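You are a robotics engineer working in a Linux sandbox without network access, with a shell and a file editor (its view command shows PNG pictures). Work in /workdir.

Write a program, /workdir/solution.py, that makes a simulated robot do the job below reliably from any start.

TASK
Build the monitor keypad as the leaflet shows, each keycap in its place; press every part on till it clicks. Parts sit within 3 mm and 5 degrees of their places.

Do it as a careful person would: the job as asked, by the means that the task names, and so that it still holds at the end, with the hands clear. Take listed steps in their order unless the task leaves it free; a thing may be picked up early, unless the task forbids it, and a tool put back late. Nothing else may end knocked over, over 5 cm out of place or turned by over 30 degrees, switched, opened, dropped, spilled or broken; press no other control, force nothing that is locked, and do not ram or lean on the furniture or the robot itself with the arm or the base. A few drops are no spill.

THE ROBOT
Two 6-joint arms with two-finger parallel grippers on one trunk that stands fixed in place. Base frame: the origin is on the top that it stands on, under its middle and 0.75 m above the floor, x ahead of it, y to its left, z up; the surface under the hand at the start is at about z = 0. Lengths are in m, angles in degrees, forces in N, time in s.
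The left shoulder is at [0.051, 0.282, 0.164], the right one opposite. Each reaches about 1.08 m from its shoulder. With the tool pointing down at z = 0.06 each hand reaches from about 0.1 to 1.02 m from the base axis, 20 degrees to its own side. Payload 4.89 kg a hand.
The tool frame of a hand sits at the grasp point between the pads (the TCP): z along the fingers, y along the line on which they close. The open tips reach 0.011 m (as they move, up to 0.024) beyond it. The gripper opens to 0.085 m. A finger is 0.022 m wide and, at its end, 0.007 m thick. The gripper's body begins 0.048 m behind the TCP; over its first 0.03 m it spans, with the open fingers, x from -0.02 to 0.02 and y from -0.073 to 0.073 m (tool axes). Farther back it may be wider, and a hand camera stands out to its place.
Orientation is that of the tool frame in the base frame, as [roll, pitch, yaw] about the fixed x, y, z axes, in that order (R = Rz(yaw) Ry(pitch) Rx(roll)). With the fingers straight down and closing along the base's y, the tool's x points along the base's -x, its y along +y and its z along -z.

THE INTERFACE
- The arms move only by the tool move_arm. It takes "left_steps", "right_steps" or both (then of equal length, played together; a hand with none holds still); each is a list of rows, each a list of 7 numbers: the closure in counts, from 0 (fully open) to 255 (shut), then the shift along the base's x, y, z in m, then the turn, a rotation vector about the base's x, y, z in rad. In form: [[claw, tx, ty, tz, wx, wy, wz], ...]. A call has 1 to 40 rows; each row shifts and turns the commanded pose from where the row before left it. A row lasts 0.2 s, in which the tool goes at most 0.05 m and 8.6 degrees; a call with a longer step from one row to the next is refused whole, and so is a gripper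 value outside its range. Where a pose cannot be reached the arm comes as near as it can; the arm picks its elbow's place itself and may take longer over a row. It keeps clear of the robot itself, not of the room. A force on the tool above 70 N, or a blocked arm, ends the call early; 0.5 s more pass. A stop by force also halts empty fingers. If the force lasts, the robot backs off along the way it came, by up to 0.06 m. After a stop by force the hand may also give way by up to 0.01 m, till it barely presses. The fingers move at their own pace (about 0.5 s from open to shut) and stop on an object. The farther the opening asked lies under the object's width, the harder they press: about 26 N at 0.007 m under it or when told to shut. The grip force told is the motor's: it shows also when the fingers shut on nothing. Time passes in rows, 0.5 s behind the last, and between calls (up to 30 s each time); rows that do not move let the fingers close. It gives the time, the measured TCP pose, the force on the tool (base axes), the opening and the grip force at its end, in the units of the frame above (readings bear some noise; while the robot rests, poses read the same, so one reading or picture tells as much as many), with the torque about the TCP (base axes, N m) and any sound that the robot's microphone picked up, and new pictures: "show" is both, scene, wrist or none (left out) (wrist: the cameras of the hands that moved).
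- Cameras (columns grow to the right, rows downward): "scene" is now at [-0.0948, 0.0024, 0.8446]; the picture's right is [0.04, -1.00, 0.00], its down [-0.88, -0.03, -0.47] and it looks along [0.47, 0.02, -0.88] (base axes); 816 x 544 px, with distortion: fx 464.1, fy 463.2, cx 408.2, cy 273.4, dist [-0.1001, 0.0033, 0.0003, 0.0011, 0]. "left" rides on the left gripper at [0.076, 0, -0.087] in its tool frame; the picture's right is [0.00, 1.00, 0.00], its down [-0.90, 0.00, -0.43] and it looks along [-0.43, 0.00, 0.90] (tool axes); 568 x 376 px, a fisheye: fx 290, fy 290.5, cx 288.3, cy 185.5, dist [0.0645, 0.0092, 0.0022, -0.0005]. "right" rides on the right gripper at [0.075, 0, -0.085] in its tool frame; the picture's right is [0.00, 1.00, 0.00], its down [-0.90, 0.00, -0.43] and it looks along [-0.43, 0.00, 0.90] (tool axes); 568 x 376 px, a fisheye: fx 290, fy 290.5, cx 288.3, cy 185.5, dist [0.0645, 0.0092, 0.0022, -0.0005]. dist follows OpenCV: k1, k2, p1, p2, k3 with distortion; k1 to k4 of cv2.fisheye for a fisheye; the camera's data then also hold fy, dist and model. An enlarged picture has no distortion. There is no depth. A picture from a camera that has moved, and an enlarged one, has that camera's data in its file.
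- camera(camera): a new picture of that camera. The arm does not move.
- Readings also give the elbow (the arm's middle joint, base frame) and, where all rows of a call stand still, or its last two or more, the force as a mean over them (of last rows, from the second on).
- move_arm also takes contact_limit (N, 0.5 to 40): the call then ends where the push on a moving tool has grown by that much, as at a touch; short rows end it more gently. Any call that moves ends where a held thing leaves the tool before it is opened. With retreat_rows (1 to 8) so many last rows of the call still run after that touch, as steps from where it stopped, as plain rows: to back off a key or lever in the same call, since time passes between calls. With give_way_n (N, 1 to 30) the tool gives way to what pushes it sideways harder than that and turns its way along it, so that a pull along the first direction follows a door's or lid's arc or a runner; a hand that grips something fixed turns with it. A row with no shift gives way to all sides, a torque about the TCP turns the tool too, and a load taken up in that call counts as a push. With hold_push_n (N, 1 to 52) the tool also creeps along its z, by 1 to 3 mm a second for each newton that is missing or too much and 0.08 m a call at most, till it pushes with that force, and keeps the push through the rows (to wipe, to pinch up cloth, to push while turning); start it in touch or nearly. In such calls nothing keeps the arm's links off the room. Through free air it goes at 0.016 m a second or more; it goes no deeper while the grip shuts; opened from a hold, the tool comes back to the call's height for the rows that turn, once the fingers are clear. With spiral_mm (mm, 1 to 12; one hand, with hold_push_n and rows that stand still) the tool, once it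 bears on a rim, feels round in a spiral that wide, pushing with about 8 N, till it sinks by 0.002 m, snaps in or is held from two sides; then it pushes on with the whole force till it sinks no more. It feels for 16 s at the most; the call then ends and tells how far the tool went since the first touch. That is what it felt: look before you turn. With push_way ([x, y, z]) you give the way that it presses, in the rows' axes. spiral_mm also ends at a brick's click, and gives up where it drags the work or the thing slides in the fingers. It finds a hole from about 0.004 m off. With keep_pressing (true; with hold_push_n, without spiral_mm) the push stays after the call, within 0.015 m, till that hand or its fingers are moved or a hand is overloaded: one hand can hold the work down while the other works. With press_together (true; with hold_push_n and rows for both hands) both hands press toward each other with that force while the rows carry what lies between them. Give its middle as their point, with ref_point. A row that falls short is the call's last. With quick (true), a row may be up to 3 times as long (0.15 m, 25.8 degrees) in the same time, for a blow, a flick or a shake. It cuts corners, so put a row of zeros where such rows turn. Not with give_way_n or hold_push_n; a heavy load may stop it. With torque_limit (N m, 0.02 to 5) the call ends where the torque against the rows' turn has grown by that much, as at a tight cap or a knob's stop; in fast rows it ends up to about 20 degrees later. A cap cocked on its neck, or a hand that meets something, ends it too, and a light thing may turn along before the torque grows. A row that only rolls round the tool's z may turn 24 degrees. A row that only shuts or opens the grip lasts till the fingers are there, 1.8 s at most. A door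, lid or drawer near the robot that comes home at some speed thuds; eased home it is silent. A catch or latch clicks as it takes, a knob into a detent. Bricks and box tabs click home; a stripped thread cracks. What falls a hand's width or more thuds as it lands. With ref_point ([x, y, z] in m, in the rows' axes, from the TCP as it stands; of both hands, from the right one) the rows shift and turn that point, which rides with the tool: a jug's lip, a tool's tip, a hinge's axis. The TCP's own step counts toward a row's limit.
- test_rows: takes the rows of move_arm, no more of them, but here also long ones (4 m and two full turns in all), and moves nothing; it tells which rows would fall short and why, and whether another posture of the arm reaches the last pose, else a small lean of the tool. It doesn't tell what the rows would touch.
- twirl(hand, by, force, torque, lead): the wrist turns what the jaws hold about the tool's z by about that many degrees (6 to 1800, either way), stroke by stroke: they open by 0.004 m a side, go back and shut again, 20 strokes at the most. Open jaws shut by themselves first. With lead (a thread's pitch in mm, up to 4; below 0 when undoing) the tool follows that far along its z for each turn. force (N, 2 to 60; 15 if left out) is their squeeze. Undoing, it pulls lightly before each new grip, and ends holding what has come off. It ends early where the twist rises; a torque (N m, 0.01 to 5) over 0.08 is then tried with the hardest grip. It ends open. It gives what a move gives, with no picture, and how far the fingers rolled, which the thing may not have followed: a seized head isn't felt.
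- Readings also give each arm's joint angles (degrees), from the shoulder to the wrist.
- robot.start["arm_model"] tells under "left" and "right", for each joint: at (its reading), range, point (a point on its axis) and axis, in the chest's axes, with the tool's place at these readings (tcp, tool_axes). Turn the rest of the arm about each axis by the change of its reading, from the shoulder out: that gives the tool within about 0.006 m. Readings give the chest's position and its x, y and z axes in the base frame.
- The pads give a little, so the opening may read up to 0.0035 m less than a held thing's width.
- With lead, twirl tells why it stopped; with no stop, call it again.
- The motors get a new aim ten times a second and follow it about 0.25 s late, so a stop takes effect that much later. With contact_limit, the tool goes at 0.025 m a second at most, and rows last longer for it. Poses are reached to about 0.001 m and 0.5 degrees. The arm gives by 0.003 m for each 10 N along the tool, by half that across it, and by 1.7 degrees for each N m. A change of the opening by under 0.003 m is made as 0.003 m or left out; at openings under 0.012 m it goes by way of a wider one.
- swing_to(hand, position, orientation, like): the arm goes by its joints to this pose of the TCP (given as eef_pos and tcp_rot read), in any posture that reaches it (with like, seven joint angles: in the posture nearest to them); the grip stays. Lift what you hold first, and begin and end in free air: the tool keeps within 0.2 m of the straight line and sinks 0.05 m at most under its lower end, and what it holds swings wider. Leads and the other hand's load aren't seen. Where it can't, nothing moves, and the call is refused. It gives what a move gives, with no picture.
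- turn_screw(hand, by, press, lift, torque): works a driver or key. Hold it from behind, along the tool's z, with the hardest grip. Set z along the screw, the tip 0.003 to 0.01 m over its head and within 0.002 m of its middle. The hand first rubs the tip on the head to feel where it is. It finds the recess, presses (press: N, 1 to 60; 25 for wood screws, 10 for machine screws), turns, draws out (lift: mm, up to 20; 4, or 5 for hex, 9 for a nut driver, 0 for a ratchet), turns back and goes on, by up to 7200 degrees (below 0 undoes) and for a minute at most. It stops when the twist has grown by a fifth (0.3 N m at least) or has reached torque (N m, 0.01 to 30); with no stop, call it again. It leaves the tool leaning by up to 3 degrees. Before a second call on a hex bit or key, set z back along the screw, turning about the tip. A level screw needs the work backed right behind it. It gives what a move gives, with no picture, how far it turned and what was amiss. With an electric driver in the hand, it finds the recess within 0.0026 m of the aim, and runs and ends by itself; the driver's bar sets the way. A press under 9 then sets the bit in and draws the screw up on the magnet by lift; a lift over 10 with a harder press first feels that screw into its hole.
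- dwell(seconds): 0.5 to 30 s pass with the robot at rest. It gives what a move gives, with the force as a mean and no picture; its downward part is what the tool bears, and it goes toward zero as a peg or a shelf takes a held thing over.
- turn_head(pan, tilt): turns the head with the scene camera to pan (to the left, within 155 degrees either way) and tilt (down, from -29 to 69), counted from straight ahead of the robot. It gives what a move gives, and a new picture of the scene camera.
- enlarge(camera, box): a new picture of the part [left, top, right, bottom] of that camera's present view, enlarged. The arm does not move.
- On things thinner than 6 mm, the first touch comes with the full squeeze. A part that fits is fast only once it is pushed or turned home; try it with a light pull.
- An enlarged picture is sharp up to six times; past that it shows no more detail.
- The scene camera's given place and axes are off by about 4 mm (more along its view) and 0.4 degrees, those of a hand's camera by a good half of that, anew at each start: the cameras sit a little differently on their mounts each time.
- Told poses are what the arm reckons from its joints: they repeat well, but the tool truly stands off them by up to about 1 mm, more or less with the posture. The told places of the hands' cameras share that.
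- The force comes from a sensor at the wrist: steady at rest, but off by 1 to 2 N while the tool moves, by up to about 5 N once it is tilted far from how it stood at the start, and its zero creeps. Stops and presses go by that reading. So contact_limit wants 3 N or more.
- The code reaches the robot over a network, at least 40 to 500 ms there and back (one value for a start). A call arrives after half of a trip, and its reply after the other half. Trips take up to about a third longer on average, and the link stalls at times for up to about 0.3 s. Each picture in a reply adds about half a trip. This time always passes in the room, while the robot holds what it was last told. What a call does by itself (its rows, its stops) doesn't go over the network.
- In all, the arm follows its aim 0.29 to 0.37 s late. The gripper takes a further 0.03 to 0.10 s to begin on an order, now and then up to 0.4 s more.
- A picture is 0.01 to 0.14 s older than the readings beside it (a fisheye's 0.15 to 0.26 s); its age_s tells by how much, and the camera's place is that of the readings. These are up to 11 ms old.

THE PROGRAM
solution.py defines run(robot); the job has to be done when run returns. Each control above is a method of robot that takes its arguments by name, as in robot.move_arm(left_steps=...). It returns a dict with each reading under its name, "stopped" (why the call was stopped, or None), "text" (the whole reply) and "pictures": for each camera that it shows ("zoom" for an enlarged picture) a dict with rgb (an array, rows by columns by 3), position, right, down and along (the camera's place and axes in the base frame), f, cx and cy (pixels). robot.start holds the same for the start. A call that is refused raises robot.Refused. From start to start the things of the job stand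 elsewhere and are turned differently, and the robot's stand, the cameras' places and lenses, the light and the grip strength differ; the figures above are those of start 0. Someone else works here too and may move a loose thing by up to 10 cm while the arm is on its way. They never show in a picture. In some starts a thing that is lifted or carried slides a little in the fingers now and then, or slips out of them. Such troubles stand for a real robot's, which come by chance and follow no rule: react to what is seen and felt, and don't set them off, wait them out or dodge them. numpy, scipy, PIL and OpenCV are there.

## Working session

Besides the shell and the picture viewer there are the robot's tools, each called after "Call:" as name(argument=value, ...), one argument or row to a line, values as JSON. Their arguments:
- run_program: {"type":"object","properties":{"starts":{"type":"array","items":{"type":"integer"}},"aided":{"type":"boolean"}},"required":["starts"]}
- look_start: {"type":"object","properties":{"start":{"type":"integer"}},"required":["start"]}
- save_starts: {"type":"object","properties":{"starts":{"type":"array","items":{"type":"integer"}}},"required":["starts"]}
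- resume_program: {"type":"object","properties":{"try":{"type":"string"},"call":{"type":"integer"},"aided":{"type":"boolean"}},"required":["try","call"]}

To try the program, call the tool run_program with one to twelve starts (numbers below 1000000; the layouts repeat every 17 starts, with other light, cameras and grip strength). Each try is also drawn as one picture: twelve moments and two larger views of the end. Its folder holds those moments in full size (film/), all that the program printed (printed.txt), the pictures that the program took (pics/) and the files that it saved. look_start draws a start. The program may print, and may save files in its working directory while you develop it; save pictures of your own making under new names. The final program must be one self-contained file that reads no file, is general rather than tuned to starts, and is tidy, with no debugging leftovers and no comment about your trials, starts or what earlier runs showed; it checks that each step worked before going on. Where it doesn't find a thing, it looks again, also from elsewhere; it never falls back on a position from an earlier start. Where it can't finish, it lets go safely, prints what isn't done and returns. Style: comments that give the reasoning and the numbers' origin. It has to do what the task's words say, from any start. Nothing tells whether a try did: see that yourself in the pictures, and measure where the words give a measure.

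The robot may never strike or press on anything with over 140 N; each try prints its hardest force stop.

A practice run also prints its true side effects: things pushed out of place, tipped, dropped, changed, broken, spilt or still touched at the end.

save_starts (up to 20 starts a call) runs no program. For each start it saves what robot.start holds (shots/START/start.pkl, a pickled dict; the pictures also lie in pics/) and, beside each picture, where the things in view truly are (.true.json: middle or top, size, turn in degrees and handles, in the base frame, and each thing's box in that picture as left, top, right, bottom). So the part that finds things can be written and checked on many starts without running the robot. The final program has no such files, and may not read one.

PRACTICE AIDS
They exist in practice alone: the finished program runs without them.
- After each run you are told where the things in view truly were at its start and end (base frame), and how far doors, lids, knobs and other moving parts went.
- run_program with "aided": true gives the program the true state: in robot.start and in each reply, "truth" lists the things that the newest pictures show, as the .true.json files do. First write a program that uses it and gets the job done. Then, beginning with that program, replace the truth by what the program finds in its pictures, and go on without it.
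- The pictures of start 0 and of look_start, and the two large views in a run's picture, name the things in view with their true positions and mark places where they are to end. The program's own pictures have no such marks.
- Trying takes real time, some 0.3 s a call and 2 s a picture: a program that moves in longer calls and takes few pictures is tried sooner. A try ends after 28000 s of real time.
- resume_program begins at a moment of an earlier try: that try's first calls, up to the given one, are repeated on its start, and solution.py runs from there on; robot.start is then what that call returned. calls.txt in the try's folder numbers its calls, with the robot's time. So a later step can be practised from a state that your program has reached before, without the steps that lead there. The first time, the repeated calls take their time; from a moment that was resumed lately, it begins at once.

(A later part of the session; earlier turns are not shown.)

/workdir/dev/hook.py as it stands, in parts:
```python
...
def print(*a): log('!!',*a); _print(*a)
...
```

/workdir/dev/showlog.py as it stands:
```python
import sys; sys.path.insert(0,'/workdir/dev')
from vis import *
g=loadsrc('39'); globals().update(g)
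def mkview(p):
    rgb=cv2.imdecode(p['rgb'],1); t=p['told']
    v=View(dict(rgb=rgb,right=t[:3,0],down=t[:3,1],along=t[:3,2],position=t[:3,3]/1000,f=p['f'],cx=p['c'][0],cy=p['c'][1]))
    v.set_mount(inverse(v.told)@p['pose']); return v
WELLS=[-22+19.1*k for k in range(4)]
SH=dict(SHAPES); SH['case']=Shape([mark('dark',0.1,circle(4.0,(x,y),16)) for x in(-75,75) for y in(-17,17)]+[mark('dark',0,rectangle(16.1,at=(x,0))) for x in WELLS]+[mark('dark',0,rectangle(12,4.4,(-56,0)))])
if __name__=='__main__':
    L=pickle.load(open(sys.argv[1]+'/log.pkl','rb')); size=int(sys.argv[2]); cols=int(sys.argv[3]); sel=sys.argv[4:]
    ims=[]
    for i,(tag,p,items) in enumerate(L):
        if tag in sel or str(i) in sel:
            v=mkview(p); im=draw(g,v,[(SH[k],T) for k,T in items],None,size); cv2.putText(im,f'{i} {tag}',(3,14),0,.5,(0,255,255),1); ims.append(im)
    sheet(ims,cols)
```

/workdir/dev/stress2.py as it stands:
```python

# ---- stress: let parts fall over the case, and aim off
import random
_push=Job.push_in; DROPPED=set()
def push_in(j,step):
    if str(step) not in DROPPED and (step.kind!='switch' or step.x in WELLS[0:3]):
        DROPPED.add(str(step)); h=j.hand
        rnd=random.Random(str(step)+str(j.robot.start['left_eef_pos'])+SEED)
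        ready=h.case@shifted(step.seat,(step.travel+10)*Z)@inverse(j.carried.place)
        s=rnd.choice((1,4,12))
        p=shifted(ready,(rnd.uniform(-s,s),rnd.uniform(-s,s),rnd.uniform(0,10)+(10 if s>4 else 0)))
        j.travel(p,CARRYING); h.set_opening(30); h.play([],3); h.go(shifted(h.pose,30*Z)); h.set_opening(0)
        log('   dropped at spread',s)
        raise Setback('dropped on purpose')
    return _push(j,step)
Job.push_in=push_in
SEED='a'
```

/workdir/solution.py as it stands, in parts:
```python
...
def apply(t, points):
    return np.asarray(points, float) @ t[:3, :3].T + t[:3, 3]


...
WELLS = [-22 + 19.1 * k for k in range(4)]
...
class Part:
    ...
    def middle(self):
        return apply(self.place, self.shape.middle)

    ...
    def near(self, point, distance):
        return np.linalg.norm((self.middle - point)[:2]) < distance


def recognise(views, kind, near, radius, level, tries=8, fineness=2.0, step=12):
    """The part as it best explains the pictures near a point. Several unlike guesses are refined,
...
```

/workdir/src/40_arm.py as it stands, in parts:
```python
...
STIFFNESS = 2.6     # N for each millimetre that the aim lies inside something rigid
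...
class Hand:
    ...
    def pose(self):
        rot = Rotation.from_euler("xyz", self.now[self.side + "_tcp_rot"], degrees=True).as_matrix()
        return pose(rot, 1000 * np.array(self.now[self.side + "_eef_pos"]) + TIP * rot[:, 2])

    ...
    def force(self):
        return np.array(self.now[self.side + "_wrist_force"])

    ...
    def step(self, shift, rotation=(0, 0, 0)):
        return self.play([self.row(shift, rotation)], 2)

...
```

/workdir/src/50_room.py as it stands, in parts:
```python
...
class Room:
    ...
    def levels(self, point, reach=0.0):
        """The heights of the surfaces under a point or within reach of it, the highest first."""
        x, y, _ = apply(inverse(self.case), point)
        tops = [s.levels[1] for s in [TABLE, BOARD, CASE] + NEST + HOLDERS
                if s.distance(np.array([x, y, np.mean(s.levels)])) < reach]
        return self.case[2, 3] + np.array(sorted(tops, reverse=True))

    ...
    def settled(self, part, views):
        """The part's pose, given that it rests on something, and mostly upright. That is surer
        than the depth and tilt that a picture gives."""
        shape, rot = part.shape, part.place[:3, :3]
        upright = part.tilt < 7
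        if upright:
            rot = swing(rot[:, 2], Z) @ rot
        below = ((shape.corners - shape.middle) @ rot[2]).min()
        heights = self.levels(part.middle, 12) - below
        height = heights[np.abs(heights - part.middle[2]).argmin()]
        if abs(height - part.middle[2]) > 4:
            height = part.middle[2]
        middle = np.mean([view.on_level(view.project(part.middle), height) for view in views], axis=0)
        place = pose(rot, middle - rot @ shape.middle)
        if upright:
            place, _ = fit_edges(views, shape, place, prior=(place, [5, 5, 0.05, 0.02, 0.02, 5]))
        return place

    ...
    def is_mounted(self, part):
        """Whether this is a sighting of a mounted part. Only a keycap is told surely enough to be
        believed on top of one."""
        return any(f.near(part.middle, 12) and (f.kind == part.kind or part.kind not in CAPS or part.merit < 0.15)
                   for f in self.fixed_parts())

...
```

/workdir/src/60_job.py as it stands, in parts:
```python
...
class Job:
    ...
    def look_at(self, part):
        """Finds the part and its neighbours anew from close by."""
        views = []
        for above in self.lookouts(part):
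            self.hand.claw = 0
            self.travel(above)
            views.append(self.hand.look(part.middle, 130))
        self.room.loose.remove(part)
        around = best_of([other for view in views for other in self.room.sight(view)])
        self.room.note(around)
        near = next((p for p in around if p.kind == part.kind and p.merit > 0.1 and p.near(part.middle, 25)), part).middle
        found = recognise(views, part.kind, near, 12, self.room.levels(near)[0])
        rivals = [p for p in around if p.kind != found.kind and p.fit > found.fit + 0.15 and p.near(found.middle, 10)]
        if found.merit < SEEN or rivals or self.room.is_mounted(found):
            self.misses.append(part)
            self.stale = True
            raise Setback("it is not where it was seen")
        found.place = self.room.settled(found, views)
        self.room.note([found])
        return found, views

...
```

```bash
cd /workdir; python3 - <<'E'
import re
p='src/60_job.py'; s=open(p).read()
old="""        found = recognise(views, part.kind, near, 12, self.room.levels(near)[0])
        rivals"""
new="""        level = self.room.levels(near)[0]
        found = recognise(views, part.kind, near, 12, level)
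        if found.merit < 0.1 or self.room.is_mounted(found):
            # In a well, or against a neighbour, a part may even stand on a corner.
            found = recognise(views, part.kind, near, 7, level - 2, tries=14, step=15, rolls=22.5)
        rivals"""
assert old in s; s=s.replace(old,new); open(p,'w').write(s)
p='src/50_room.py'; s=open(p).read()
old="""        if abs(height - part.middle[2]) > 4:
"""
new="""        sunk = not upright and any(part.near(apply(self.case, (x, 0, 0)), 10) for x in WELLS)
        if sunk or abs(height - part.middle[2]) > 4:
"""
assert old in s; s=s.replace(old,new); open(p,'w').write(s)
E
cat src/*.py dev/hook.py dev/stress2.py > solution.py; python3 -c "import ast;ast.parse(open('solution.py').read())"
```

```text
(no output)
```

Call:
run_program(
  starts=[1,5,7],
  aided=true,
)

```text
start 1: the program ran to its end; ended at 27410 s after 18355 calls; force stops 0; side effects: none; picture: runs/032_start1/film.png
truly, at the start (base frame, m): black key switch middle [0.414, 0.246, 0.015], turned 111.0 degrees; black key switch middle [0.379, -0.062, 0.015], turned 45.0 degrees; black key switch middle [0.249, -0.1, 0.015], turned 103.0 degrees; black key switch middle [0.446, -0.065, 0.015], turned -100.0 degrees; yellow keycap middle [0.248, -0.268, 0.012], turned -16.0 degrees; blue keycap middle [0.283, 0.061, 0.012], turned 158.0 degrees; green keycap middle [0.413, -0.314, 0.012], turned 135.0 degrees; red keycap middle [0.337, -0.205, 0.012], turned 149.0 degrees; blue display module middle [0.249, 0.012, 0.015], turned 54.0 degrees; black volume knob middle [0.287, -0.297, 0.015], turned -71.0 degrees; leaflet middle [0.596, -0.055, 0.133], turned -90.0 degrees; bezel clips carton middle [0.638, 0.295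, 0.021], turned -96.0 degrees; grey keypad case middle [0.328, -0.055, 0.022], turned -90.0 degrees; green kit board middle [0.328, -0.055, 0.008], turned -90.0 degrees; feet carton middle [0.638, -0.485, 0.025], turned -83.0 degrees; hinges carton middle [0.628, 0.415, 0.026], turned -93.0 degrees
truly, at the end (base frame, m): black key switch middle [0.328, -0.072, 0.028], turned -77.0 degrees; black key switch middle [0.379, -0.062, 0.015], turned 45.0 degrees; black key switch middle [0.329, -0.053, 0.027], turned 180.0 degrees; black key switch middle [0.329, -0.034, 0.026], turned 0.0 degrees; yellow keycap middle [0.329, -0.034, 0.035], turned -180.0 degrees; blue keycap middle [0.329, -0.053, 0.036], turned 90.0 degrees; green keycap middle [0.413, -0.314, 0.012], turned 135.0 degrees; red keycap middle [0.337, -0.205, 0.012], turned 149.0 degrees; blue display module middle [0.329, 0.001, 0.027], turned 90.0 degrees; black volume knob middle [0.329, -0.119, 0.035], turned -93.0 degrees; yellow cloth middle [0.354, 0.372, 0.022], its own corners [[0.244, 0.341, 0.001], [0.368, 0.335, 0.001], [0.398, 0.453, 0.001], [0.325, 0.318, 0.022]], 18% lying open; hinges carton middle [0.628, 0.415, 0.026], turned -93.0 degrees; bezel clips carton middle [0.638, 0.295, 0.021], turned -96.0 degrees; feet carton middle [0.638, -0.485, 0.025], turned -83.0 degrees; leaflet middle [0.596, -0.055, 0.133], turned -90.0 degrees; ribbons carton middle [0.618, -0.605, 0.025], turned -88.0 degrees
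switch at key 1: dropped on purpose
switch at key 2: dropped on purpose
switch at key 3: dropped on purpose
switch at key 3: it is not where it was seen
switch at key 3: no grip on it is in reach
switch at key 3: no grip on it is in reach
switch at key 3: no grip on it is in reach
switch at key 3: no grip on it is in reach
switch at key 3: no grip on it is in reach
switch at key 3: no grip on it is in reach
switch at key 3: no grip on it is in reach
switch at key 3: no grip on it is in reach
switch at key 4: no grip on it is in reach
switch at key 4: no grip on it is in reach
switch at key 4: no grip on it is in reach
switch at key 4: no grip on it is in reach
switch at key 4: no grip on it is in reach
switch at key 4: no grip on it is in reach
switch at key 4: no grip on it is in reach
switch at key 4: no grip on it is in reach
switch at key 4: no grip on it is in reach
switch at key 4: no grip on it is in reach
display: dropped on purpose
yellow keycap at key 1: dropped on purpose
blue keycap at key 2: dropped on purpose
knob: dropped on purpose
Not done: switch at key 3, switch at key 4, green keycap at key 3, red keycap at key 4
cpu 429 s

start 5: the program ran to its end; ended at 2175 s after 1075 calls; force stops 0; side effects: none; picture: runs/032_start5/film.png
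truly, at the start (base frame, m): black key switch middle [0.332, 0.36, 0.015], turned 130.0 degrees; black key switch middle [0.408, 0.039, 0.015], turned 177.0 degrees; black key switch middle [0.28, -0.013, 0.015], turned -26.0 degrees; black key switch middle [0.381, 0.109, 0.015], turned -2.0 degrees; yellow keycap middle [0.278, -0.271, 0.012], turned -173.0 degrees; blue keycap middle [0.314, -0.072, 0.012], turned -173.0 degrees; green keycap middle [0.344, -0.196, 0.012], turned 37.0 degrees; red keycap middle [0.422, -0.106, 0.012], turned -174.0 degrees; blue display module middle [0.206, 0.005, 0.015], turned 29.0 degrees; black volume knob middle [0.291, -0.222, 0.015], turned -59.0 degrees; leaflet middle [0.596, 0.045, 0.133], turned -90.0 degrees; feet carton middle [0.638, -0.385, 0.025], turned -83.0 degrees; ribbons carton middle [0.618, -0.505, 0.025], turned -88.0 degrees; grey keypad case middle [0.328, 0.045, 0.022], turned -90.0 degrees; bezel clips carton middle [0.638, 0.395, 0.021], turned -96.0 degrees; green kit board middle [0.328, 0.045, 0.008], turned -90.0 degrees
truly, at the end (base frame, m): black key switch middle [0.329, 0.029, 0.026], turned 0.0 degrees; black key switch middle [0.329, 0.048, 0.026], turned 90.0 degrees; black key switch middle [0.329, 0.01, 0.026], turned 90.0 degrees; black key switch middle [0.329, 0.067, 0.026], turned -90.0 degrees; yellow keycap middle [0.329, 0.067, 0.036], turned 180.0 degrees; blue keycap middle [0.329, 0.048, 0.035], turned 90.0 degrees; green keycap middle [0.329, 0.029, 0.035], turned -90.0 degrees; red keycap middle [0.329, 0.01, 0.035], turned 90.0 degrees; blue display module middle [0.329, 0.102, 0.027], turned 90.0 degrees; black volume knob middle [0.329, -0.018, 0.035], turned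 18.0 degrees; yellow cloth middle [0.354, 0.472, 0.022], its own corners [[0.244, 0.441, 0.001], [0.368, 0.435, 0.001], [0.398, 0.552, 0.001], [0.325, 0.418, 0.022]], 18% lying open; feet carton middle [0.638, -0.385, 0.025], turned -83.0 degrees; bezel clips carton middle [0.638, 0.395, 0.021], turned -96.0 degrees; ribbons carton middle [0.618, -0.505, 0.025], turned -88.0 degrees; hinges carton middle [0.628, 0.515, 0.026], turned -93.0 degrees; leaflet middle [0.596, 0.045, 0.133], turned -90.0 degrees
switch at key 1: dropped on purpose
switch at key 1: it has moved
switch at key 2: dropped on purpose
switch at key 3: dropped on purpose
switch at key 4: it is not where it was seen
display: dropped on purpose
yellow keycap at key 1: dropped on purpose
blue keycap at key 2: dropped on purpose
green keycap at key 3: dropped on purpose
red keycap at key 4: dropped on purpose
knob: dropped on purpose
knob: it has moved
The keypad is built.
cpu 327 s

start 7: the program ran to its end; ended at 2066 s after 1055 calls; force stops 0; side effects: none; picture: runs/032_start7/film.png
truly, at the start (base frame, m): black key switch middle [0.474, 0.258, 0.015], turned -155.0 degrees; black key switch middle [0.498, -0.019, 0.015], turned 57.0 degrees; black key switch middle [0.32, 0.145, 0.015], turned 134.0 degrees; black key switch middle [0.526, -0.057, 0.015], turned 81.0 degrees; yellow keycap middle [0.371, -0.312, 0.012], turned 93.0 degrees; blue keycap middle [0.458, -0.157, 0.012], turned -149.0 degrees; green keycap middle [0.485, -0.3, 0.012], turned 87.0 degrees; red keycap middle [0.43, 0.127, 0.012], turned 42.0 degrees; blue display module middle [0.261, 0.003, 0.015], turned -109.0 degrees; black volume knob middle [0.325, -0.238, 0.015], turned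 -103.0 degrees; leaflet middle [0.646, -0.005, 0.133], turned -90.0 degrees; grey keypad case middle [0.378, -0.005, 0.022], turned -90.0 degrees; green kit board middle [0.378, -0.005, 0.008], turned -90.0 degrees; bezel clips carton middle [0.688, 0.345, 0.021], turned -96.0 degrees; feet carton middle [0.688, -0.435, 0.025], turned -83.0 degrees; yellow cloth middle [0.404, 0.422, 0.022], its own corners [[0.294, 0.391, 0.001], [0.417, 0.385, 0.001], [0.448, 0.503, 0.001], [0.375, 0.368, 0.022]], 18% lying open
truly, at the end (base frame, m): black key switch middle [0.379, -0.022, 0.026], turned -90.0 degrees; black key switch middle [0.379, -0.041, 0.026], turned 90.0 degrees; black key switch middle [0.379, -0.002, 0.026], turned 90.0 degrees; black key switch middle [0.379, 0.017, 0.026], turned -90.0 degrees; yellow keycap middle [0.379, 0.016, 0.036], turned 0.0 degrees; blue keycap middle [0.379, -0.002, 0.036], turned 0.0 degrees; green keycap middle [0.379, -0.021, 0.036], turned -179.0 degrees; red keycap middle [0.379, -0.041, 0.036], turned 90.0 degrees; blue display module middle [0.379, 0.05, 0.027], turned -90.0 degrees; black volume knob middle [0.379, -0.068, 0.035], turned 44.0 degrees; yellow cloth middle [0.404, 0.422, 0.022], its own corners [[0.294, 0.391, 0.001], [0.417, 0.385, 0.001], [0.448, 0.503, 0.001], [0.375, 0.368, 0.022]], 18% lying open; bezel clips carton middle [0.688, 0.345, 0.021], turned -96.0 degrees; hinges carton middle [0.678, 0.465, 0.026], turned -93.0 degrees; feet carton middle [0.688, -0.435, 0.025], turned -83.0 degrees; ribbons carton middle [0.668, -0.555, 0.025], turned -88.0 degrees
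switch at key 1: it has moved
switch at key 1: dropped on purpose
switch at key 2: dropped on purpose
switch at key 2: it is caught in the case
switch at key 2: it is caught in the case
switch at key 3: dropped on purpose
display: dropped on purpose
yellow keycap at key 1: dropped on purpose
blue keycap at key 2: dropped on purpose
green keycap at key 3: dropped on purpose
red keycap at key 4: dropped on purpose
knob: dropped on purpose
The keypad is built.
cpu 278 s
```

```bash
cd /workdir; cut -c1-260 runs/032_start1/log.txt | sed -n 1,70p; awk '{print $3}' runs/032_start1/calls.txt | cut -d'(' -f1 | sort | uniq -c | sort -rn | head; sed -n 1,5p runs/032_start1/calls.txt | cut -c1-200
```

```text
calib [-3.   1.4  0.3] [ 0.1 -0.3  0. ] [327.5 -55.3  24.6] -90.1 err 0.12
calib [ 0.4 -1.1  0.2] [-0.2 -0.1 -0. ] [328.  -55.8  25.6] -90.2 err 0.13
survey t=80 ye(255,-269)0.32 gr(420,-314)0.36 bl(287,60)0.34 re(343,-206)0.38 di(252,9)0.24 sw(418,246)0.25 sw(451,-65)0.30 ye(602,381)0.27 sw(384,-62)0.19 kn(293,-298)0.29 sw(255,-101)0.24 kn(164,-233)0.08 heaps 5
== switch at key 1 picture 12
   left sees switch [446.1 -65.7  15.6] tilt 0 fit 1.20 merit 0.24 off [-5.2 -0.7]
   took w 15.5 crowd 0.00 held [ 2.2 -0.   6.8] close fit 1.36 0.17 settle [ 0.2  0.1 -0.3] tilt 1.2
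   dropped at spread 4
!! switch at key 1: dropped on purpose
== switch at key 1 picture 15
survey t=146 ye(255,-269)0.33 gr(420,-314)0.36 bl(287,60)0.34 re(343,-206)0.37 di(252,9)0.21 sw(418,246)0.26 sw(330,-33)0.20 ye(602,381)0.26 sw(384,-62)0.17 kn(293,-298)0.31 sw(255,-101)0.25 heaps 5
   after the look at the case: sw(328,-33,31)0.52 sw(379,-63,15)0.17
   right sees switch [327.4 -32.9  30. ] tilt 23 fit 1.36 merit 0.18 off [-0.4  0.5]
   shifting grip: yaw 89 lean 0 -> -13 cost 0.84 crowd 0.38 open 22
   took w 15.5 crowd 0.38 held [-7.1 -0.   3.7] close fit 1.25 0.17 settle [ 0.  0. -0.] tilt 23.7
   set down at [ 249.  -169.5   27.3]
   right sees switch [ 256.3 -166.3   14.6] tilt 0 fit 1.24 merit 0.21 off [-1.1 -1.1]
   took w 15.5 crowd 0.00 held [1.9 0.  6.3] close fit 1.57 0.24 settle [ 0.3  0.2 -0.8] tilt 0.8
   in hand d [0.4 0.1 0. ] rot [0.3 0.8 0.3] edges 0.76 w 15.5
   push 5.8:2 5.2:4 5.0:5 4.5:8 4.1:10(-2,-2) 3.4:9(-2,-2) 3.0:12(-2,-3) 2.8:13(-3,-0) 2.2:15(-3,-3) 2.0:16(-2,-0) -0.3:12*(-2,0)
   inspect [-0.1 -0.3  0.2] [ 0.1 -0.3  0.1] fit 1.65 merit 0.35
== switch at key 2 picture 31
   right sees switch [ 249.1 -100.5   14.6] tilt 0 fit 1.15 merit 0.16 off [ 0.4 -0.6]
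   took w 15.5 crowd 0.00 held [ 1.5 -0.   6.6] close fit 1.29 0.06 settle [-0.   0.2 -0.6] tilt 1.9
   dropped at spread 4
!! switch at key 2: dropped on purpose
== switch at key 2 picture 34
survey t=146 ye(255,-269)0.31 bl(288,60)0.34 gr(420,-315)0.33 re(343,-206)0.36 di(253,9)0.24 sw(418,246)0.27 ye(602,381)0.27 sw(385,-62)0.19 sw(326,-62)0.28 kn(294,-298)0.29 heaps 5
   after the look at the case: sw(322,-65,31)0.52 sw(379,-62,15)0.21
   right sees switch [319.6 -61.7  32.7] tilt 81 fit 1.18 merit 0.21 off [-2.1  3.8]
   shifting grip: yaw 72 lean -25 -> 45 cost 0.92 crowd 0.04 open 22
   took w 15.5 crowd 0.04 held [-5.9  0.4  3.9] close fit 1.19 0.17 settle [ 0.1  0.3 -0.3] tilt 80.8
   set down at [ 257.7 -164.9   33.1]
   right sees switch [ 259.  -164.    14.6] tilt 0 fit 1.30 merit 0.29 off [1.6 0.8]
   took w 15.5 crowd 0.00 held [1.8 0.  6.5] close fit 1.60 0.30 settle [ 0.2  0.2 -0.5] tilt 0.1
   in hand d [ 0.1  0.2 -0.1] rot [0.1 0.9 0.1] edges 0.79 w 15.5
   push 6.0:2 5.6:2 4.6:4 4.3:5 4.2:5 3.9:8 3.5:10(-2,-2) 2.7:11(-2,0) 2.3:12(-2,-2) 2.2:13(-3,0) 1.9:14(-3,-0) -0.6:12*(-3,0)
   inspect [ 0.1 -0.1 -0.1] [ 0.1 -1.7 -0.1] fit 1.77 merit 0.41
== switch at key 3 picture 50
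   left sees switch [414.5 245.7  15.6] tilt 0 fit 1.09 merit 0.25 off [-3.8 -0.8]
   took w 15.5 crowd 0.00 held [-2.1  0.   5.7] close fit 1.49 0.24 settle [-0.3 -0.1  0.4] tilt 0.9
   dropped at spread 12
!! switch at key 3: dropped on purpose
== switch at key 3 picture 53
survey t=530 ye(255,-269)0.32 gr(420,-314)0.37 bl(287,60)0.35 re(343,-206)0.38 di(252,9)0.25 sw(384,-62)0.19 kn(293,-298)0.29 sw(329,-69)0.16 kn(164,-233)0.08 heaps 5
   after the look at the case: sw(326,-70,31)0.52 sw(379,-63,15)0.21
   right sees switch [325.5 -69.1  28.5] tilt 102 fit 1.13 merit 0.19 off [-0.7  1.2]
   shifting grip: yaw 125 lean 45 -> -25 cost 3.10 crowd 0.68 open 28
   STOP stopped in row 2 (right hand): the held thing left the tool; the commanded pose is now the measured one [330.4 -76.9  59.7] [-1.1  2.   1.3] w 0.0
   took w 0.0 crowd 0.68 held [-4.4 -1.2  5.4] close fit 1.20 0.23 settle [ 0. -0.  0.] tilt 102.0
   set down at [ 246.3 -165.3   34.4]
!! switch at key 3: it is not where it was seen
== switch at key 3 picture 65
survey t=530 gr(420,-315)0.36 ye(255,-269)0.29 bl(288,60)0.34 re(343,-206)0.37 di(253,9)0.22 ye(603,382)0.26 sw(385,-62)0.17 kn(294,-298)0.31 sw(331,-71)0.07 heaps 5
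   after the look at the case: sw(326,-74,30)0.52 sw(379,-62,14)0.22
   right sees switch [327.  -72.8  28.1] tilt 84 fit 1.36 merit 0.28 off [1. 1.]
!! switch at key 3: no grip on it is in reach
== switch at key 3 picture 74
   right sees switch [326.8 -72.8  28.7] tilt 84 fit 1.42 merit 0.26 off [-0.2  0.1]
!! switch at key 3: no grip on it is in reach
== switch at key 3 picture 76
   right sees switch [327.  -72.7  28.4] tilt 84 fit 1.24 merit 0.21 off [0.2 0. ]
!! switch at key 3: no grip on it is in reach
== switch at key 3 picture 78
   right sees switch [326.7 -72.7  28. ] tilt 83 fit 1.12 merit 0.19 off [-0.3  0.1]
!! switch at key 3: no grip on it is in reach
== switch at key 3 picture 80
   right sees switch [326.9 -72.7  28.1] tilt 84 fit 1.18 merit 0.20 off [0.1 0. ]
!! switch at key 3: no grip on it is in reach
== switch at key 3 picture 82
   right sees switch [326.7 -72.7  28.4] tilt 84 fit 1.40 merit 0.25 off [-0.1 -0.1]
  18355 s
1 3.2 s move_arm
2 5.2 s move_arm
3 6.5 s turn_head
4 6.9 s enlarge
5 7.3 s enlarge
```

```bash
cd /workdir; awk '{print $4}' runs/032_start1/calls.txt | sort | uniq -c | sort -rn | head; awk '{print $4}' runs/032_start1/calls.txt | uniq -c | awk '$1>30' | head -40; awk '{print $4}' runs/032_start5/calls.txt | sort | uniq -c | sort -rn | head; cut -c1-260 runs/032_start1/log.txt | sed -n 70,140p; ls -la --time-style=full-iso runs/032_start*/ | grep -E 'calls|log.txt'
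```

```text
  18022 move_arm
    196 enlarge
    128 test_rows
      9 turn_head
  17367 move_arm
     31 move_arm
     34 move_arm
    753 move_arm
    212 enlarge
     97 test_rows
     13 turn_head
   right sees switch [326.7 -72.7  28.4] tilt 84 fit 1.40 merit 0.25 off [-0.1 -0.1]
!! switch at key 3: no grip on it is in reach
== switch at key 3 picture 84
   right sees switch [326.9 -72.9  28. ] tilt 84 fit 1.25 merit 0.22 off [ 0.2 -0.2]
!! switch at key 3: no grip on it is in reach
== switch at key 3 picture 86
   right sees switch [326.9 -72.8  28. ] tilt 84 fit 1.42 merit 0.30 off [0.  0.1]
!! switch at key 3: no grip on it is in reach
== switch at key 4 picture 88
   right sees switch [327.  -72.7  28. ] tilt 84 fit 1.39 merit 0.25 off [0.  0.1]
!! switch at key 4: no grip on it is in reach
== switch at key 4 picture 90
   right sees switch [327.  -72.6  28.1] tilt 84 fit 1.31 merit 0.27 off [0.  0.1]
!! switch at key 4: no grip on it is in reach
== switch at key 4 picture 92
   right sees switch [326.8 -73.   28.2] tilt 84 fit 1.38 merit 0.27 off [-0.2 -0.4]
!! switch at key 4: no grip on it is in reach
== switch at key 4 picture 94
   right sees switch [326.8 -72.8  28.7] tilt 84 fit 1.45 merit 0.28 off [-0.   0.2]
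!! switch at key 4: no grip on it is in reach
== switch at key 4 picture 96
   right sees switch [326.8 -72.9  28.4] tilt 84 fit 1.20 merit 0.19 off [-0.  -0.1]
!! switch at key 4: no grip on it is in reach
== switch at key 4 picture 98
   right sees switch [326.9 -72.8  28. ] tilt 83 fit 1.06 merit 0.16 off [0.1 0.1]
!! switch at key 4: no grip on it is in reach
== switch at key 4 picture 100
   right sees switch [326.8 -72.8  28.2] tilt 84 fit 1.20 merit 0.22 off [-0.1 -0.1]
!! switch at key 4: no grip on it is in reach
== switch at key 4 picture 102
   right sees switch [326.9 -72.8  28.5] tilt 84 fit 1.42 merit 0.25 off [0.1 0. ]
!! switch at key 4: no grip on it is in reach
== switch at key 4 picture 104
   right sees switch [326.9 -72.7  28.2] tilt 84 fit 1.31 merit 0.26 off [-0.   0.1]
!! switch at key 4: no grip on it is in reach
== switch at key 4 picture 106
   right sees switch [326.8 -72.8  28. ] tilt 84 fit 1.35 merit 0.26 off [-0.1 -0.1]
!! switch at key 4: no grip on it is in reach
== display picture 108
   right sees display [249.1  11.7  13.7] tilt 0 fit 1.61 merit 0.26 off [-3.7  2.5]
   took w 15.8 crowd 0.00 held [0.1 0.  7.9] close fit 1.42 0.20 settle [-0.2  0.6 -0.6] tilt 0.3
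   dropped at spread 4
!! display: dropped on purpose
== display picture 111
survey t=530 gr(420,-315)0.35 ye(255,-269)0.30 bl(288,60)0.34 re(343,-206)0.37 sw(385,-62)0.17 kn(294,-298)0.29 heaps 5
   after the look at the case: sw(324,-73,33)0.52 sw(379,-62,15)0.23 di(331,1,32)0.11
   left sees display [330.8   0.9  31.9] tilt 39 fit 1.59 merit 0.21 off [-0.2  0.2]
   shifting grip: yaw -21 lean -12 -> 27 cost 1.01 crowd 0.12 open 42
   took w 36.0 crowd 0.12 held [ 5.8 -0.2  8.2] close fit 1.54 0.22 settle [-0.  0.  0.] tilt 38.3
   set down at [244.2  78.8  31.2]
   left sees display [238.7  84.2  14.8] tilt 0 fit 1.51 merit 0.23 off [ 0.2 -0.3]
   took w 15.8 crowd 0.00 held [0.1 0.  8.6] close fit 1.47 0.24 settle [ 0.1  0.  -0.6] tilt 0.3
   in hand d [-0.4  0.2 -0.2] rot [-0.2 -1.5 -0. ] edges 0.72 w 15.8
   push 4.6:2 4.4:6(1,-2) 4.3:7(1,-2) 4.2:9(1,-3) 2.7:8(-0,-3) 2.1:10(1,-2) 2.0:11(-2,-2) -0.5:9*(-3,-2)
   inspect [-0.   0.   0.1] [-0.2 -0.7  0.2] fit 1.91 merit 0.48
== yellow keycap at key 1 picture 127
   right sees yellow [ 247.7 -268.2   11.4] tilt 0 fit 1.47 merit 0.17 off [-7.3  1.2]
   shifting grip: yaw 74 lean 0 -> 0 cost 0.49 crowd 0.00 open 24
   took w 18.2 crowd 0.00 held [ 6.9 -0.   1.5] close fit 1.35 0.10 settle [-0.   0.2 -0.4] tilt 0.9
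   set down at [ 262.9 -160.7   26.6]
   right sees yellow [ 257.2 -164.3   11.4] tilt 0 fit 1.52 merit 0.22 off [-0.   0.5]
   took w 18.2 crowd 0.00 held [2.  0.  0.8] close fit 1.35 0.09 settle [ 0.4  0.3 -0.9] tilt 0.4
   dropped at spread 1
!! yellow keycap at key 1: dropped on purpose
== yellow keycap at key 1 picture 133
survey t=26613 ye(301,23)0.39 bl(242,5)0.43 gr(420,-315)0.36 re(343,-206)0.36 sw(385,-62)0.20 kn(294,-298)0.31 sw(332,-69)0.06 heaps 5
   after the look at the case: sw(326,-73,30)0.52 ye(296,23,15)0.30 sw(379,-62,15)0.21
   left sees yellow [296.5  22.5  15.9] tilt 109 fit 1.44 merit 0.22 off [ 0.6 -0.8]
   shifting grip: yaw -2 lean 0 -> -25 cost 2.83 crowd 0.90 open 24
   took w 18.2 crowd 0.90 held [-9.4  0.  -0.6] close fit 1.45 0.10 settle [-0.3  0.   0.4] tilt 110.1
   set down at [258.8  93.3  30.9]
-rw-r--r--  1 agent agent   440359 1970-01-01 00:00:00.000000000 +0000 calls.txt
-rw-r--r--  1 agent agent    13170 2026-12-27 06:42:55.329266992 +0000 log.txt
-rw-r--r--  1 agent agent    22978 1970-01-01 00:00:00.000000000 +0000 calls.txt
-rw-r--r--  1 agent agent    11640 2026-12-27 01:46:30.276743634 +0000 log.txt
-rw-r--r--  1 agent agent    22507 1970-01-01 00:00:00.000000000 +0000 calls.txt
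-rw-r--r--  1 agent agent    11464 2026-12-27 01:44:28.301431104 +0000 log.txt
```

```bash
cd /workdir; awk '{ if ($4==p) n++; else { if (n>1000) print "run ended at line", NR, n; n=1; p=$4 } }' runs/032_start1/calls.txt; sed -n 255,300p runs/032_start1/calls.txt | tr '\n' ';'; echo; awk '$4=="enlarge"{n++} $1>250 && $1<18000 && $4!="move_arm" {print $0, n}' runs/032_start1/calls.txt | tr '\n' ';' | cut -c1-3000; ls runs/032_start1 runs/032_start1/film; cut -c1-260 runs/032_start1/log.txt | sed -n 140,175p
```

```text
run ended at line 17667 17367
255 497.0 s move_arm;256 497.3 s enlarge;257 500.1 s move_arm;258 501.6 s move_arm;259 503.1 s move_arm;260 504.6 s move_arm;261 505.8 s move_arm;262 507.1 s move_arm;263 510.9 s move_arm;264 512.2 s move_arm;265 513.7 s move_arm;266 515.2 s move_arm;267 516.4 s move_arm;268 517.6 s move_arm;269 522.8 s move_arm;270 523.0 s enlarge;271 530.0 s move_arm;272 531.2 s turn_head;273 531.6 s enlarge;274 532.0 s enlarge;275 532.4 s enlarge;276 532.8 s enlarge;277 533.2 s enlarge;278 533.6 s enlarge;279 547.2 s test_rows;280 547.4 s test_rows;281 551.7 s move_arm;282 551.9 s enlarge;283 557.7 s move_arm;284 557.9 s enlarge;285 565.6 s test_rows;286 569.4 s move_arm;287 569.6 s enlarge;288 572.5 s move_arm;289 574.0 s move_arm;290 575.4 s move_arm;291 576.9 s move_arm;292 578.1 s move_arm;293 579.6 s move_arm;294 581.0 s move_arm;295 582.5 s move_arm;296 583.9 s move_arm;297 584.1 s test_rows;298 584.4 s test_rows;299 584.6 s test_rows;300 590.1 s move_arm;
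251 484.4 s enlarge 51;253 488.7 s enlarge 52;254 491.8 s test_rows 52;256 497.3 s enlarge 53;270 523.0 s enlarge 54;272 531.2 s turn_head 54;273 531.6 s enlarge 55;274 532.0 s enlarge 56;275 532.4 s enlarge 57;276 532.8 s enlarge 58;277 533.2 s enlarge 59;278 533.6 s enlarge 60;279 547.2 s test_rows 60;280 547.4 s test_rows 60;282 551.9 s enlarge 61;284 557.9 s enlarge 62;285 565.6 s test_rows 62;287 569.6 s enlarge 63;297 584.1 s test_rows 63;298 584.4 s test_rows 63;299 584.6 s test_rows 63;17667 26051.0 s test_rows 63;17668 26051.4 s test_rows 63;17670 26055.0 s enlarge 64;17672 26061.1 s enlarge 65;17675 26072.1 s enlarge 66;17677 26080.1 s turn_head 66;17678 26080.5 s enlarge 67;17679 26080.9 s enlarge 68;17680 26081.3 s enlarge 69;17681 26081.7 s enlarge 70;17682 26082.1 s enlarge 71;17683 26082.4 s enlarge 72;17684 26096.7 s test_rows 72;17685 26097.0 s test_rows 72;17687 26102.1 s enlarge 73;17689 26107.3 s enlarge 74;17691 26116.7 s test_rows 74;17692 26116.9 s test_rows 74;17694 26119.5 s enlarge 75;17696 26123.7 s enlarge 76;17698 26132.8 s test_rows 76;17699 26133.0 s test_rows 76;17701 26135.5 s enlarge 77;17703 26141.6 s enlarge 78;17705 26150.2 s test_rows 78;17706 26150.5 s test_rows 78;17708 26153.1 s enlarge 79;17710 26160.9 s enlarge 80;17712 26169.5 s test_rows 80;17713 26169.8 s test_rows 80;17715 26172.3 s enlarge 81;17717 26177.5 s enlarge 82;17719 26186.2 s test_rows 82;17720 26186.5 s test_rows 82;17722 26189.0 s enlarge 83;17724 26193.3 s enlarge 84;17726 26203.2 s test_rows 84;17727 26203.5 s test_rows 84;17729 26206.1 s enlarge 85;17731 26212.1 s enlarge 86;17733 26221.5 s test_rows 86;17734 26221.7 s test_rows 86;17736 26224.2 s enlarge 87;17738 26229.5 s enlarge 88;17740 26238.2 s test_rows 88;17741 26238.5 s test_rows 88;17743 26241.8 s enlarge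 89;17745 26246.0 s enlarge 90;17747 26255.5 s test_rows 90;17748 26255.8 s test_rows 90;17750 26258.3 s enlarge 91;17752 26264.3 s enlarge 92;17754 26274.1 s test_rows 92;17755 26274.4 s test_rows 92;17757 26276.9 s enlarge 93;17759 26282.2 s enlarge 94;17761 26291.9 s test_rows 94;17762 26292.1 s test_rows 94;17764 26294.7 s enlarge 95;17766 26298.9 s enlarge 96;17768 26308.7 s test_rows 96;17769 26308.9 s test_rows 96;17771 26311.5 s enlarge 97;17773 26317.5 s enlarge 98;17775 26327.3 s test_rows 98;17776 26327.6 s test_rows 98;17778 26330.1 s enlarge 99;17780 26338.0 s enlarge 100;17782 26347.0 s test_rows 100;17783 26347.3 s test_rows 100;17785 26349.8 s enlarge 101;17787 26355.1 s enlarge 102;17789 26364.8 s test_rows 102;17790 26365.1 s test_rows 102;17792 26367.6 s enlarge 103;17794 26371.9 s enlarge 104;17796 26381.8 s test_rows 104;17797 26382.1 s test_rows 104;17799 26384.6 s enlarge 105;17801 26390.7 s enlarge 106;17803 26400.1 s test_rows 106;17804 26400.4 s test_rows 106;17806 26402.9 s enlarge 107;17808 26408.2 s enlarge 108;17810 26416.8 s test_rows 108;17811 26417.0 s test_rows 108;17813 26420.7 s enlarge 109;17815 26424.9 s enlarge 110;17816 26430.8 s test_r
runs/032_start1:
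calls.txt
film
film.png
log.pkl
log.txt
pics
printed.txt
solution.py

runs/032_start1/film:
00_0s.png
01_628s.png
02_1449s.png
03_3311s.png
04_6140s.png
05_9263s.png
06_11375s.png
07_15479s.png
08_21060s.png
09_26080s.png
10_26713s.png
11_27410s.png
   set down at [258.8  93.3  30.9]
   left sees yellow [278.1  75.2  12.5] tilt 179 fit 1.46 merit 0.13 off [ 8.9 -8.9]
   shifting grip: yaw -43 lean 45 -> -25 cost 3.32 crowd 0.00 open 24
   took w 18.2 crowd 0.00 held [-2.6 -0.  -4. ] close fit 1.38 0.07 settle [ 0.  -0.   0.2] tilt 177.7
   set down at [265.6  87.3  31. ]
   left sees yellow [268.   85.1  15.9] tilt 109 fit 1.36 merit 0.15 off [-1.3  0.9]
   shifting grip: yaw -43 lean 45 -> -25 cost 1.49 crowd 0.00 open 24
   took w 18.2 crowd 0.00 held [ 2.3  0.2 -0.8] close fit 1.11 0.14 settle [ 0.1 -0.   0.6] tilt 109.4
   set down at [269.1  83.9  31.6]
   left sees yellow [265.8  86.6  12.4] tilt 0 fit 1.54 merit 0.22 off [-3.5  2.4]
   took w 18.2 crowd 0.00 held [ 1.3 -0.   0.5] close fit 1.48 0.16 settle [ 0.1  0.  -0.1] tilt 0.6
   in hand d [ 0.5  0.5 -0.1] rot [-1.2  1.3 -0.5] edges 0.78 w 18.2
   push 1.2:3
   tap -> -1.0 3.1:-2*
   inspect [-0.2  0.2 -0.8] [-0.9  1.2 -0.2] fit 1.77 merit 0.40
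== blue keycap at key 2 picture 155
   left sees blue [237.3   5.4  12.4] tilt 0 fit 1.41 merit 0.23 off [-0.1 -0.1]
   took w 18.2 crowd 0.00 held [ 2.2 -0.   0.6] close fit 1.42 0.20 settle [ 0.1 -0.2 -0.4] tilt 0.5
   dropped at spread 12
!! blue keycap at key 2: dropped on purpose
== blue keycap at key 2 picture 158
survey t=27007 bl(456,-32)0.39 gr(420,-314)0.37 re(343,-206)0.37 ye(602,381)0.26 sw(384,-62)0.19 kn(293,-298)0.31 heaps 5
   after the look at the case: sw(327,-74,31)0.52 sw(379,-63,16)0.19
   right sees blue [450.5 -32.1  11.4] tilt 0 fit 1.37 merit 0.20 off [-1.1  1.3]
   took w 18.5 crowd 0.00 held [ 1.8 -0.   0.2] close fit 1.27 0.14 settle [-0.2  0.   0.1] tilt 0.6
   in hand d [ 0.4 -0.2 -2.3] rot [7.7 1.7 0.1] edges 0.61 w 18.5
   push 3.8:2 3.0:2 2.1:3 2.0:4 1.8:6 2.0:2(3,0)
   tap -> -0.8 1.6:2 1.5:3 1.5:3 3.8:0* -0.8:3
   inspect [ 0.1  0.1 -0.7] [-1.5 -0.3 -0.5] fit 1.24 merit 0.34
== knob picture 171
   right sees knob [ 286.7 -297.    14.2] tilt 0 fit 1.26 merit 0.30 off [-6.5  0.8]
   took w 19.5 crowd 0.00 held [-0.1  0.   3.3] close fit 1.38 0.22 settle [ 0.6 -0.  -0.9] tilt 0.6
   dropped at spread 12
!! knob: dropped on purpose
== knob picture 174
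survey t=27007 gr(420,-315)0.34 re(343,-206)0.38 kn(331,-167)0.31 sw(385,-62)0.19 heaps 5
```

View /workdir/runs/032_start1/film/03_3311s.png

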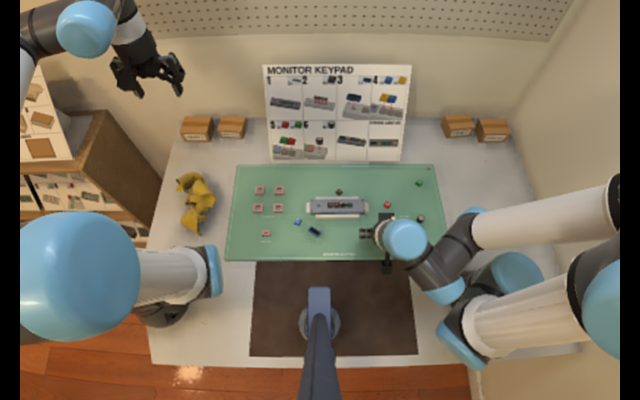

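```bash
cd /workdir; grep -n "while \|for _ in\|range(" src/40_arm.py src/60_job.py; python3 dev/showlog.py runs/032_start1 480 3 61 62 63 72 73 74
```

```text
src/40_arm.py:65:            for share in np.arange(1, count + 1) / count:
src/40_arm.py:80:        for first in range(0, len(rows), 40):
src/40_arm.py:97:        while self.force[2] - zero < force and self.clicks == clicks and self.pose[2, 3] > lowest:
src/40_arm.py:114:        for _ in range(int(np.ceil((height - self.pose[2, 3]) / 2))):
src/40_arm.py:123:        for _ in range(3):
src/60_job.py:266:        for yaw in hand.easy_yaw(spot) + np.arange(-150, 151, 30):
src/60_job.py:288:        for _ in range(5):
```

```bash
cd /workdir; python3 - <<'E'
p='src/40_arm.py'; s=open(p).read()
old="""        while self.force[2] - zero < force and self.clicks == clicks and self.pose[2, 3] > lowest:
            if not self.step(-Z):
                break
"""
new="""        # Beyond the way itself, it takes some steps to bend the arm by that force.
        for _ in range(int(self.pose[2, 3] - lowest + force / STIFFNESS) + 6):
            if self.force[2] - zero >= force or self.clicks > clicks or self.pose[2, 3] <= lowest or not self.step(-Z):
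                break
"""
assert old in s; s=s.replace(old,new); open(p,'w').write(s)
E
cat > solution.py <<'E'
def run(robot):
    s=robot.start
    print(s['text'][:900])
    for i in range(14):
        r=robot.move_arm(right_steps=[[255,0,0,-0.001,0,0,0],[255,0,0,0,0,0,0],[255,0,0,0,0,0,0]])
        print(r['right_eef_pos'],r['right_tcp_rot'],r['right_wrist_force'],r['stopped'])
    print(r['text'][:900])
E
```

```text
(no output)
```

Call:
resume_program(
  try="032_start1",
  call=300,
  aided=true,
)

```text
start 1: the program ran to its end; ended at 611 s after 14 calls; force stops 0; side effects: none; picture: runs/033_start1/film.png
truly, at the start (base frame, m): black key switch middle [0.414, 0.246, 0.015], turned 111.0 degrees; black key switch middle [0.379, -0.062, 0.015], turned 45.0 degrees; black key switch middle [0.249, -0.1, 0.015], turned 103.0 degrees; black key switch middle [0.446, -0.065, 0.015], turned -100.0 degrees; yellow keycap middle [0.248, -0.268, 0.012], turned -16.0 degrees; blue keycap middle [0.283, 0.061, 0.012], turned 158.0 degrees; green keycap middle [0.413, -0.314, 0.012], turned 135.0 degrees; red keycap middle [0.337, -0.205, 0.012], turned 149.0 degrees; blue display module middle [0.249, 0.012, 0.015], turned 54.0 degrees; black volume knob middle [0.287, -0.297, 0.015], turned -71.0 degrees; leaflet middle [0.596, -0.055, 0.133], turned -90.0 degrees; bezel clips carton middle [0.638, 0.295, 0.021], turned -96.0 degrees; grey keypad case middle [0.328, -0.055, 0.022], turned -90.0 degrees; green kit board middle [0.328, -0.055, 0.008], turned -90.0 degrees; feet carton middle [0.638, -0.485, 0.025], turned -83.0 degrees; hinges carton middle [0.628, 0.415, 0.026], turned -93.0 degrees
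truly, at the end (base frame, m): black key switch middle [0.327, -0.072, 0.029], turned -77.0 degrees; black key switch middle [0.379, -0.062, 0.015], turned 45.0 degrees; black key switch middle [0.329, -0.053, 0.028], turned 179.0 degrees; black key switch middle [0.329, -0.034, 0.028], turned 0.0 degrees; yellow keycap middle [0.248, -0.268, 0.012], turned -16.0 degrees; blue keycap middle [0.283, 0.061, 0.012], turned 158.0 degrees; green keycap middle [0.413, -0.314, 0.012], turned 135.0 degrees; red keycap middle [0.337, -0.205, 0.012], turned 149.0 degrees; blue display module middle [0.249, 0.012, 0.015], turned 54.0 degrees; black volume knob middle [0.287, -0.297, 0.015], turned -71.0 degrees; grey keypad case middle [0.329, -0.056, 0.022], turned -90.0 degrees; green kit board middle [0.328, -0.055, 0.008], turned -90.0 degrees; yellow cloth middle [0.354, 0.372, 0.022], its own corners [[0.244, 0.341, 0.001], [0.368, 0.335, 0.001], [0.398, 0.453, 0.001], [0.325, 0.318, 0.022]], 18% lying open; leaflet middle [0.596, -0.055, 0.133], turned -90.0 degrees; hinges carton middle [0.628, 0.415, 0.026], turned -93.0 degrees; bezel clips carton middle [0.638, 0.295, 0.021], turned -96.0 degrees
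ripper_force: 0.1
left_joint angles: [-11.2, -16.4, 0.0, 102.1, 85.8, 89.9, -11.2]
left_elbow: [-0.0562, 0.3899, 0.5718]
right_eef_pos: [0.2363, -0.1653, 0.0452]
right_tcp_rot: [180.0, 25.0, 179.4]
right_wrist_force: [-0.1, 0.7, 1.5]
right_mean force: [0.17, 1.32, 1.47]
right_torque: [-0.08, 0.09, 0.0]
right_grip_width: 0.0
right_gripper_force: 24.7
right_joint angles: [43.7, -4.2, 0.0, 159.0, 173.2, 107.2, 41.5]
right_elbow: [0.0321, -0.4369, 0.588]
right joints allow a turn about the tool's z of: [130.0, -210.0]
chest position: [-0.0001, 0.0, 0.1641]
chest axes: [[1.0, 0.0, 0.0], [0.0, 1.0, 0.0], [0.0, 0.0, 1.0]]
head pan, tilt: [-0.1, 62.0]
[0.2363, -0.1651, 0.0444] [-179.9, 25.0, 179.4] [0.1, 1.0, 1.2] None
[0.2362, -0.1652, 0.0431] [-179.9, 25.0, 179.4] [0.1, 0.8, 1.6] None
[0.2362, -0.1652, 0.0422] [-179.9, 25.0, 179.4] [0.2, 1.0, 1.0] None
[0.2363, -0.1651, 0.0412] [180.0, 25.0, 179.4] [0.0, 1.4, 1.5] None
[0.2363, -0.1651, 0.04] [-179.9, 25.0, 179.4] [-0.4, 1.0, 1.3] None
[0.2361, -0.1653, 0.039] [-179.9, 25.0, 179.4] [-0.4, 0.6, 1.0] None
[0.2362, -0.1654, 0.0382] [-179.9, 25.0, 179.4] [-0.4, 1.1, 1.2] None
[0.2362, -0.1653, 0.0383] [-179.9, 25.0, 179.4] [-0.3, 0.5, 1.3] None
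[0.2362, -0.1653, 0.0383] [-179.9, 25.0, 179.4] [-0.2, 0.6, 0.8] None
[0.2362, -0.1653, 0.0383] [-179.9, 25.0, 179.4] [-0.5, 0.7, 1.1] None
[0.2362, -0.1653, 0.0383] [-179.9, 25.0, 179.4] [-0.5, 0.6, 1.0] None
[0.2362, -0.1653, 0.0383] [-179.9, 25.0, 179.4] [-0.4, 1.1, 0.9] None
[0.2362, -0.1653, 0.0383] [-179.9, 25.0, 179.4] [-0.6, 0.6, 1.1] None
[0.2362, -0.1653, 0.0383] [-179.9, 25.0, 179.4] [-0.1, 0.9, 0.8] None
time_s: 610.8
left_eef_pos: [0.4504, 0.3604, 0.3589]
left_tcp_rot: [-179.9, 0.1, -180.0]
left_wrist_force: [0.1, -0.2, 0.3]
left_mean force: [0.16, -0.18, 0.32]
left_torque: [0.04, 0.02, 0.05]
left_grip_width: 0.0851
left_gripper_force: 0.0
left_joint angles: [-11.2, -16.4, 0.0, 102.1, 85.8, 89.9, -11.2]
left_elbow: [-0.0562, 0.3899, 0.5718]
right_eef_pos: [0.2362, -0.1653, 0.0383]
right_tcp_rot: [-179.9, 25.0, 179.4]
right_wrist_force: [-0.1, 0.9, 0.8]
right_mean force: [-0.32, 0.75, 1.12]
right_torque: [-0.1, 0.06, -0.01]
right_grip_width: 0.0
right_gripper_force: 24.3
right_joint angles: [43.7, -1.8, 0.0, 159.5, 176.1, 107.2, 41.5]
right_elbow: [0.046, -0.4239, 0.5891]
right joints allow a turn about the tool's z of: [0.0, -210.0]
chest position: [-0.0001, 0.0, 0.1641]
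chest axes: [[1.0, 0.0, 0.0], [0.0, 1.0, 0.0], [0.0, 0.0, 1.0]]
head pan, tilt: [-0.1, 62.0]
```

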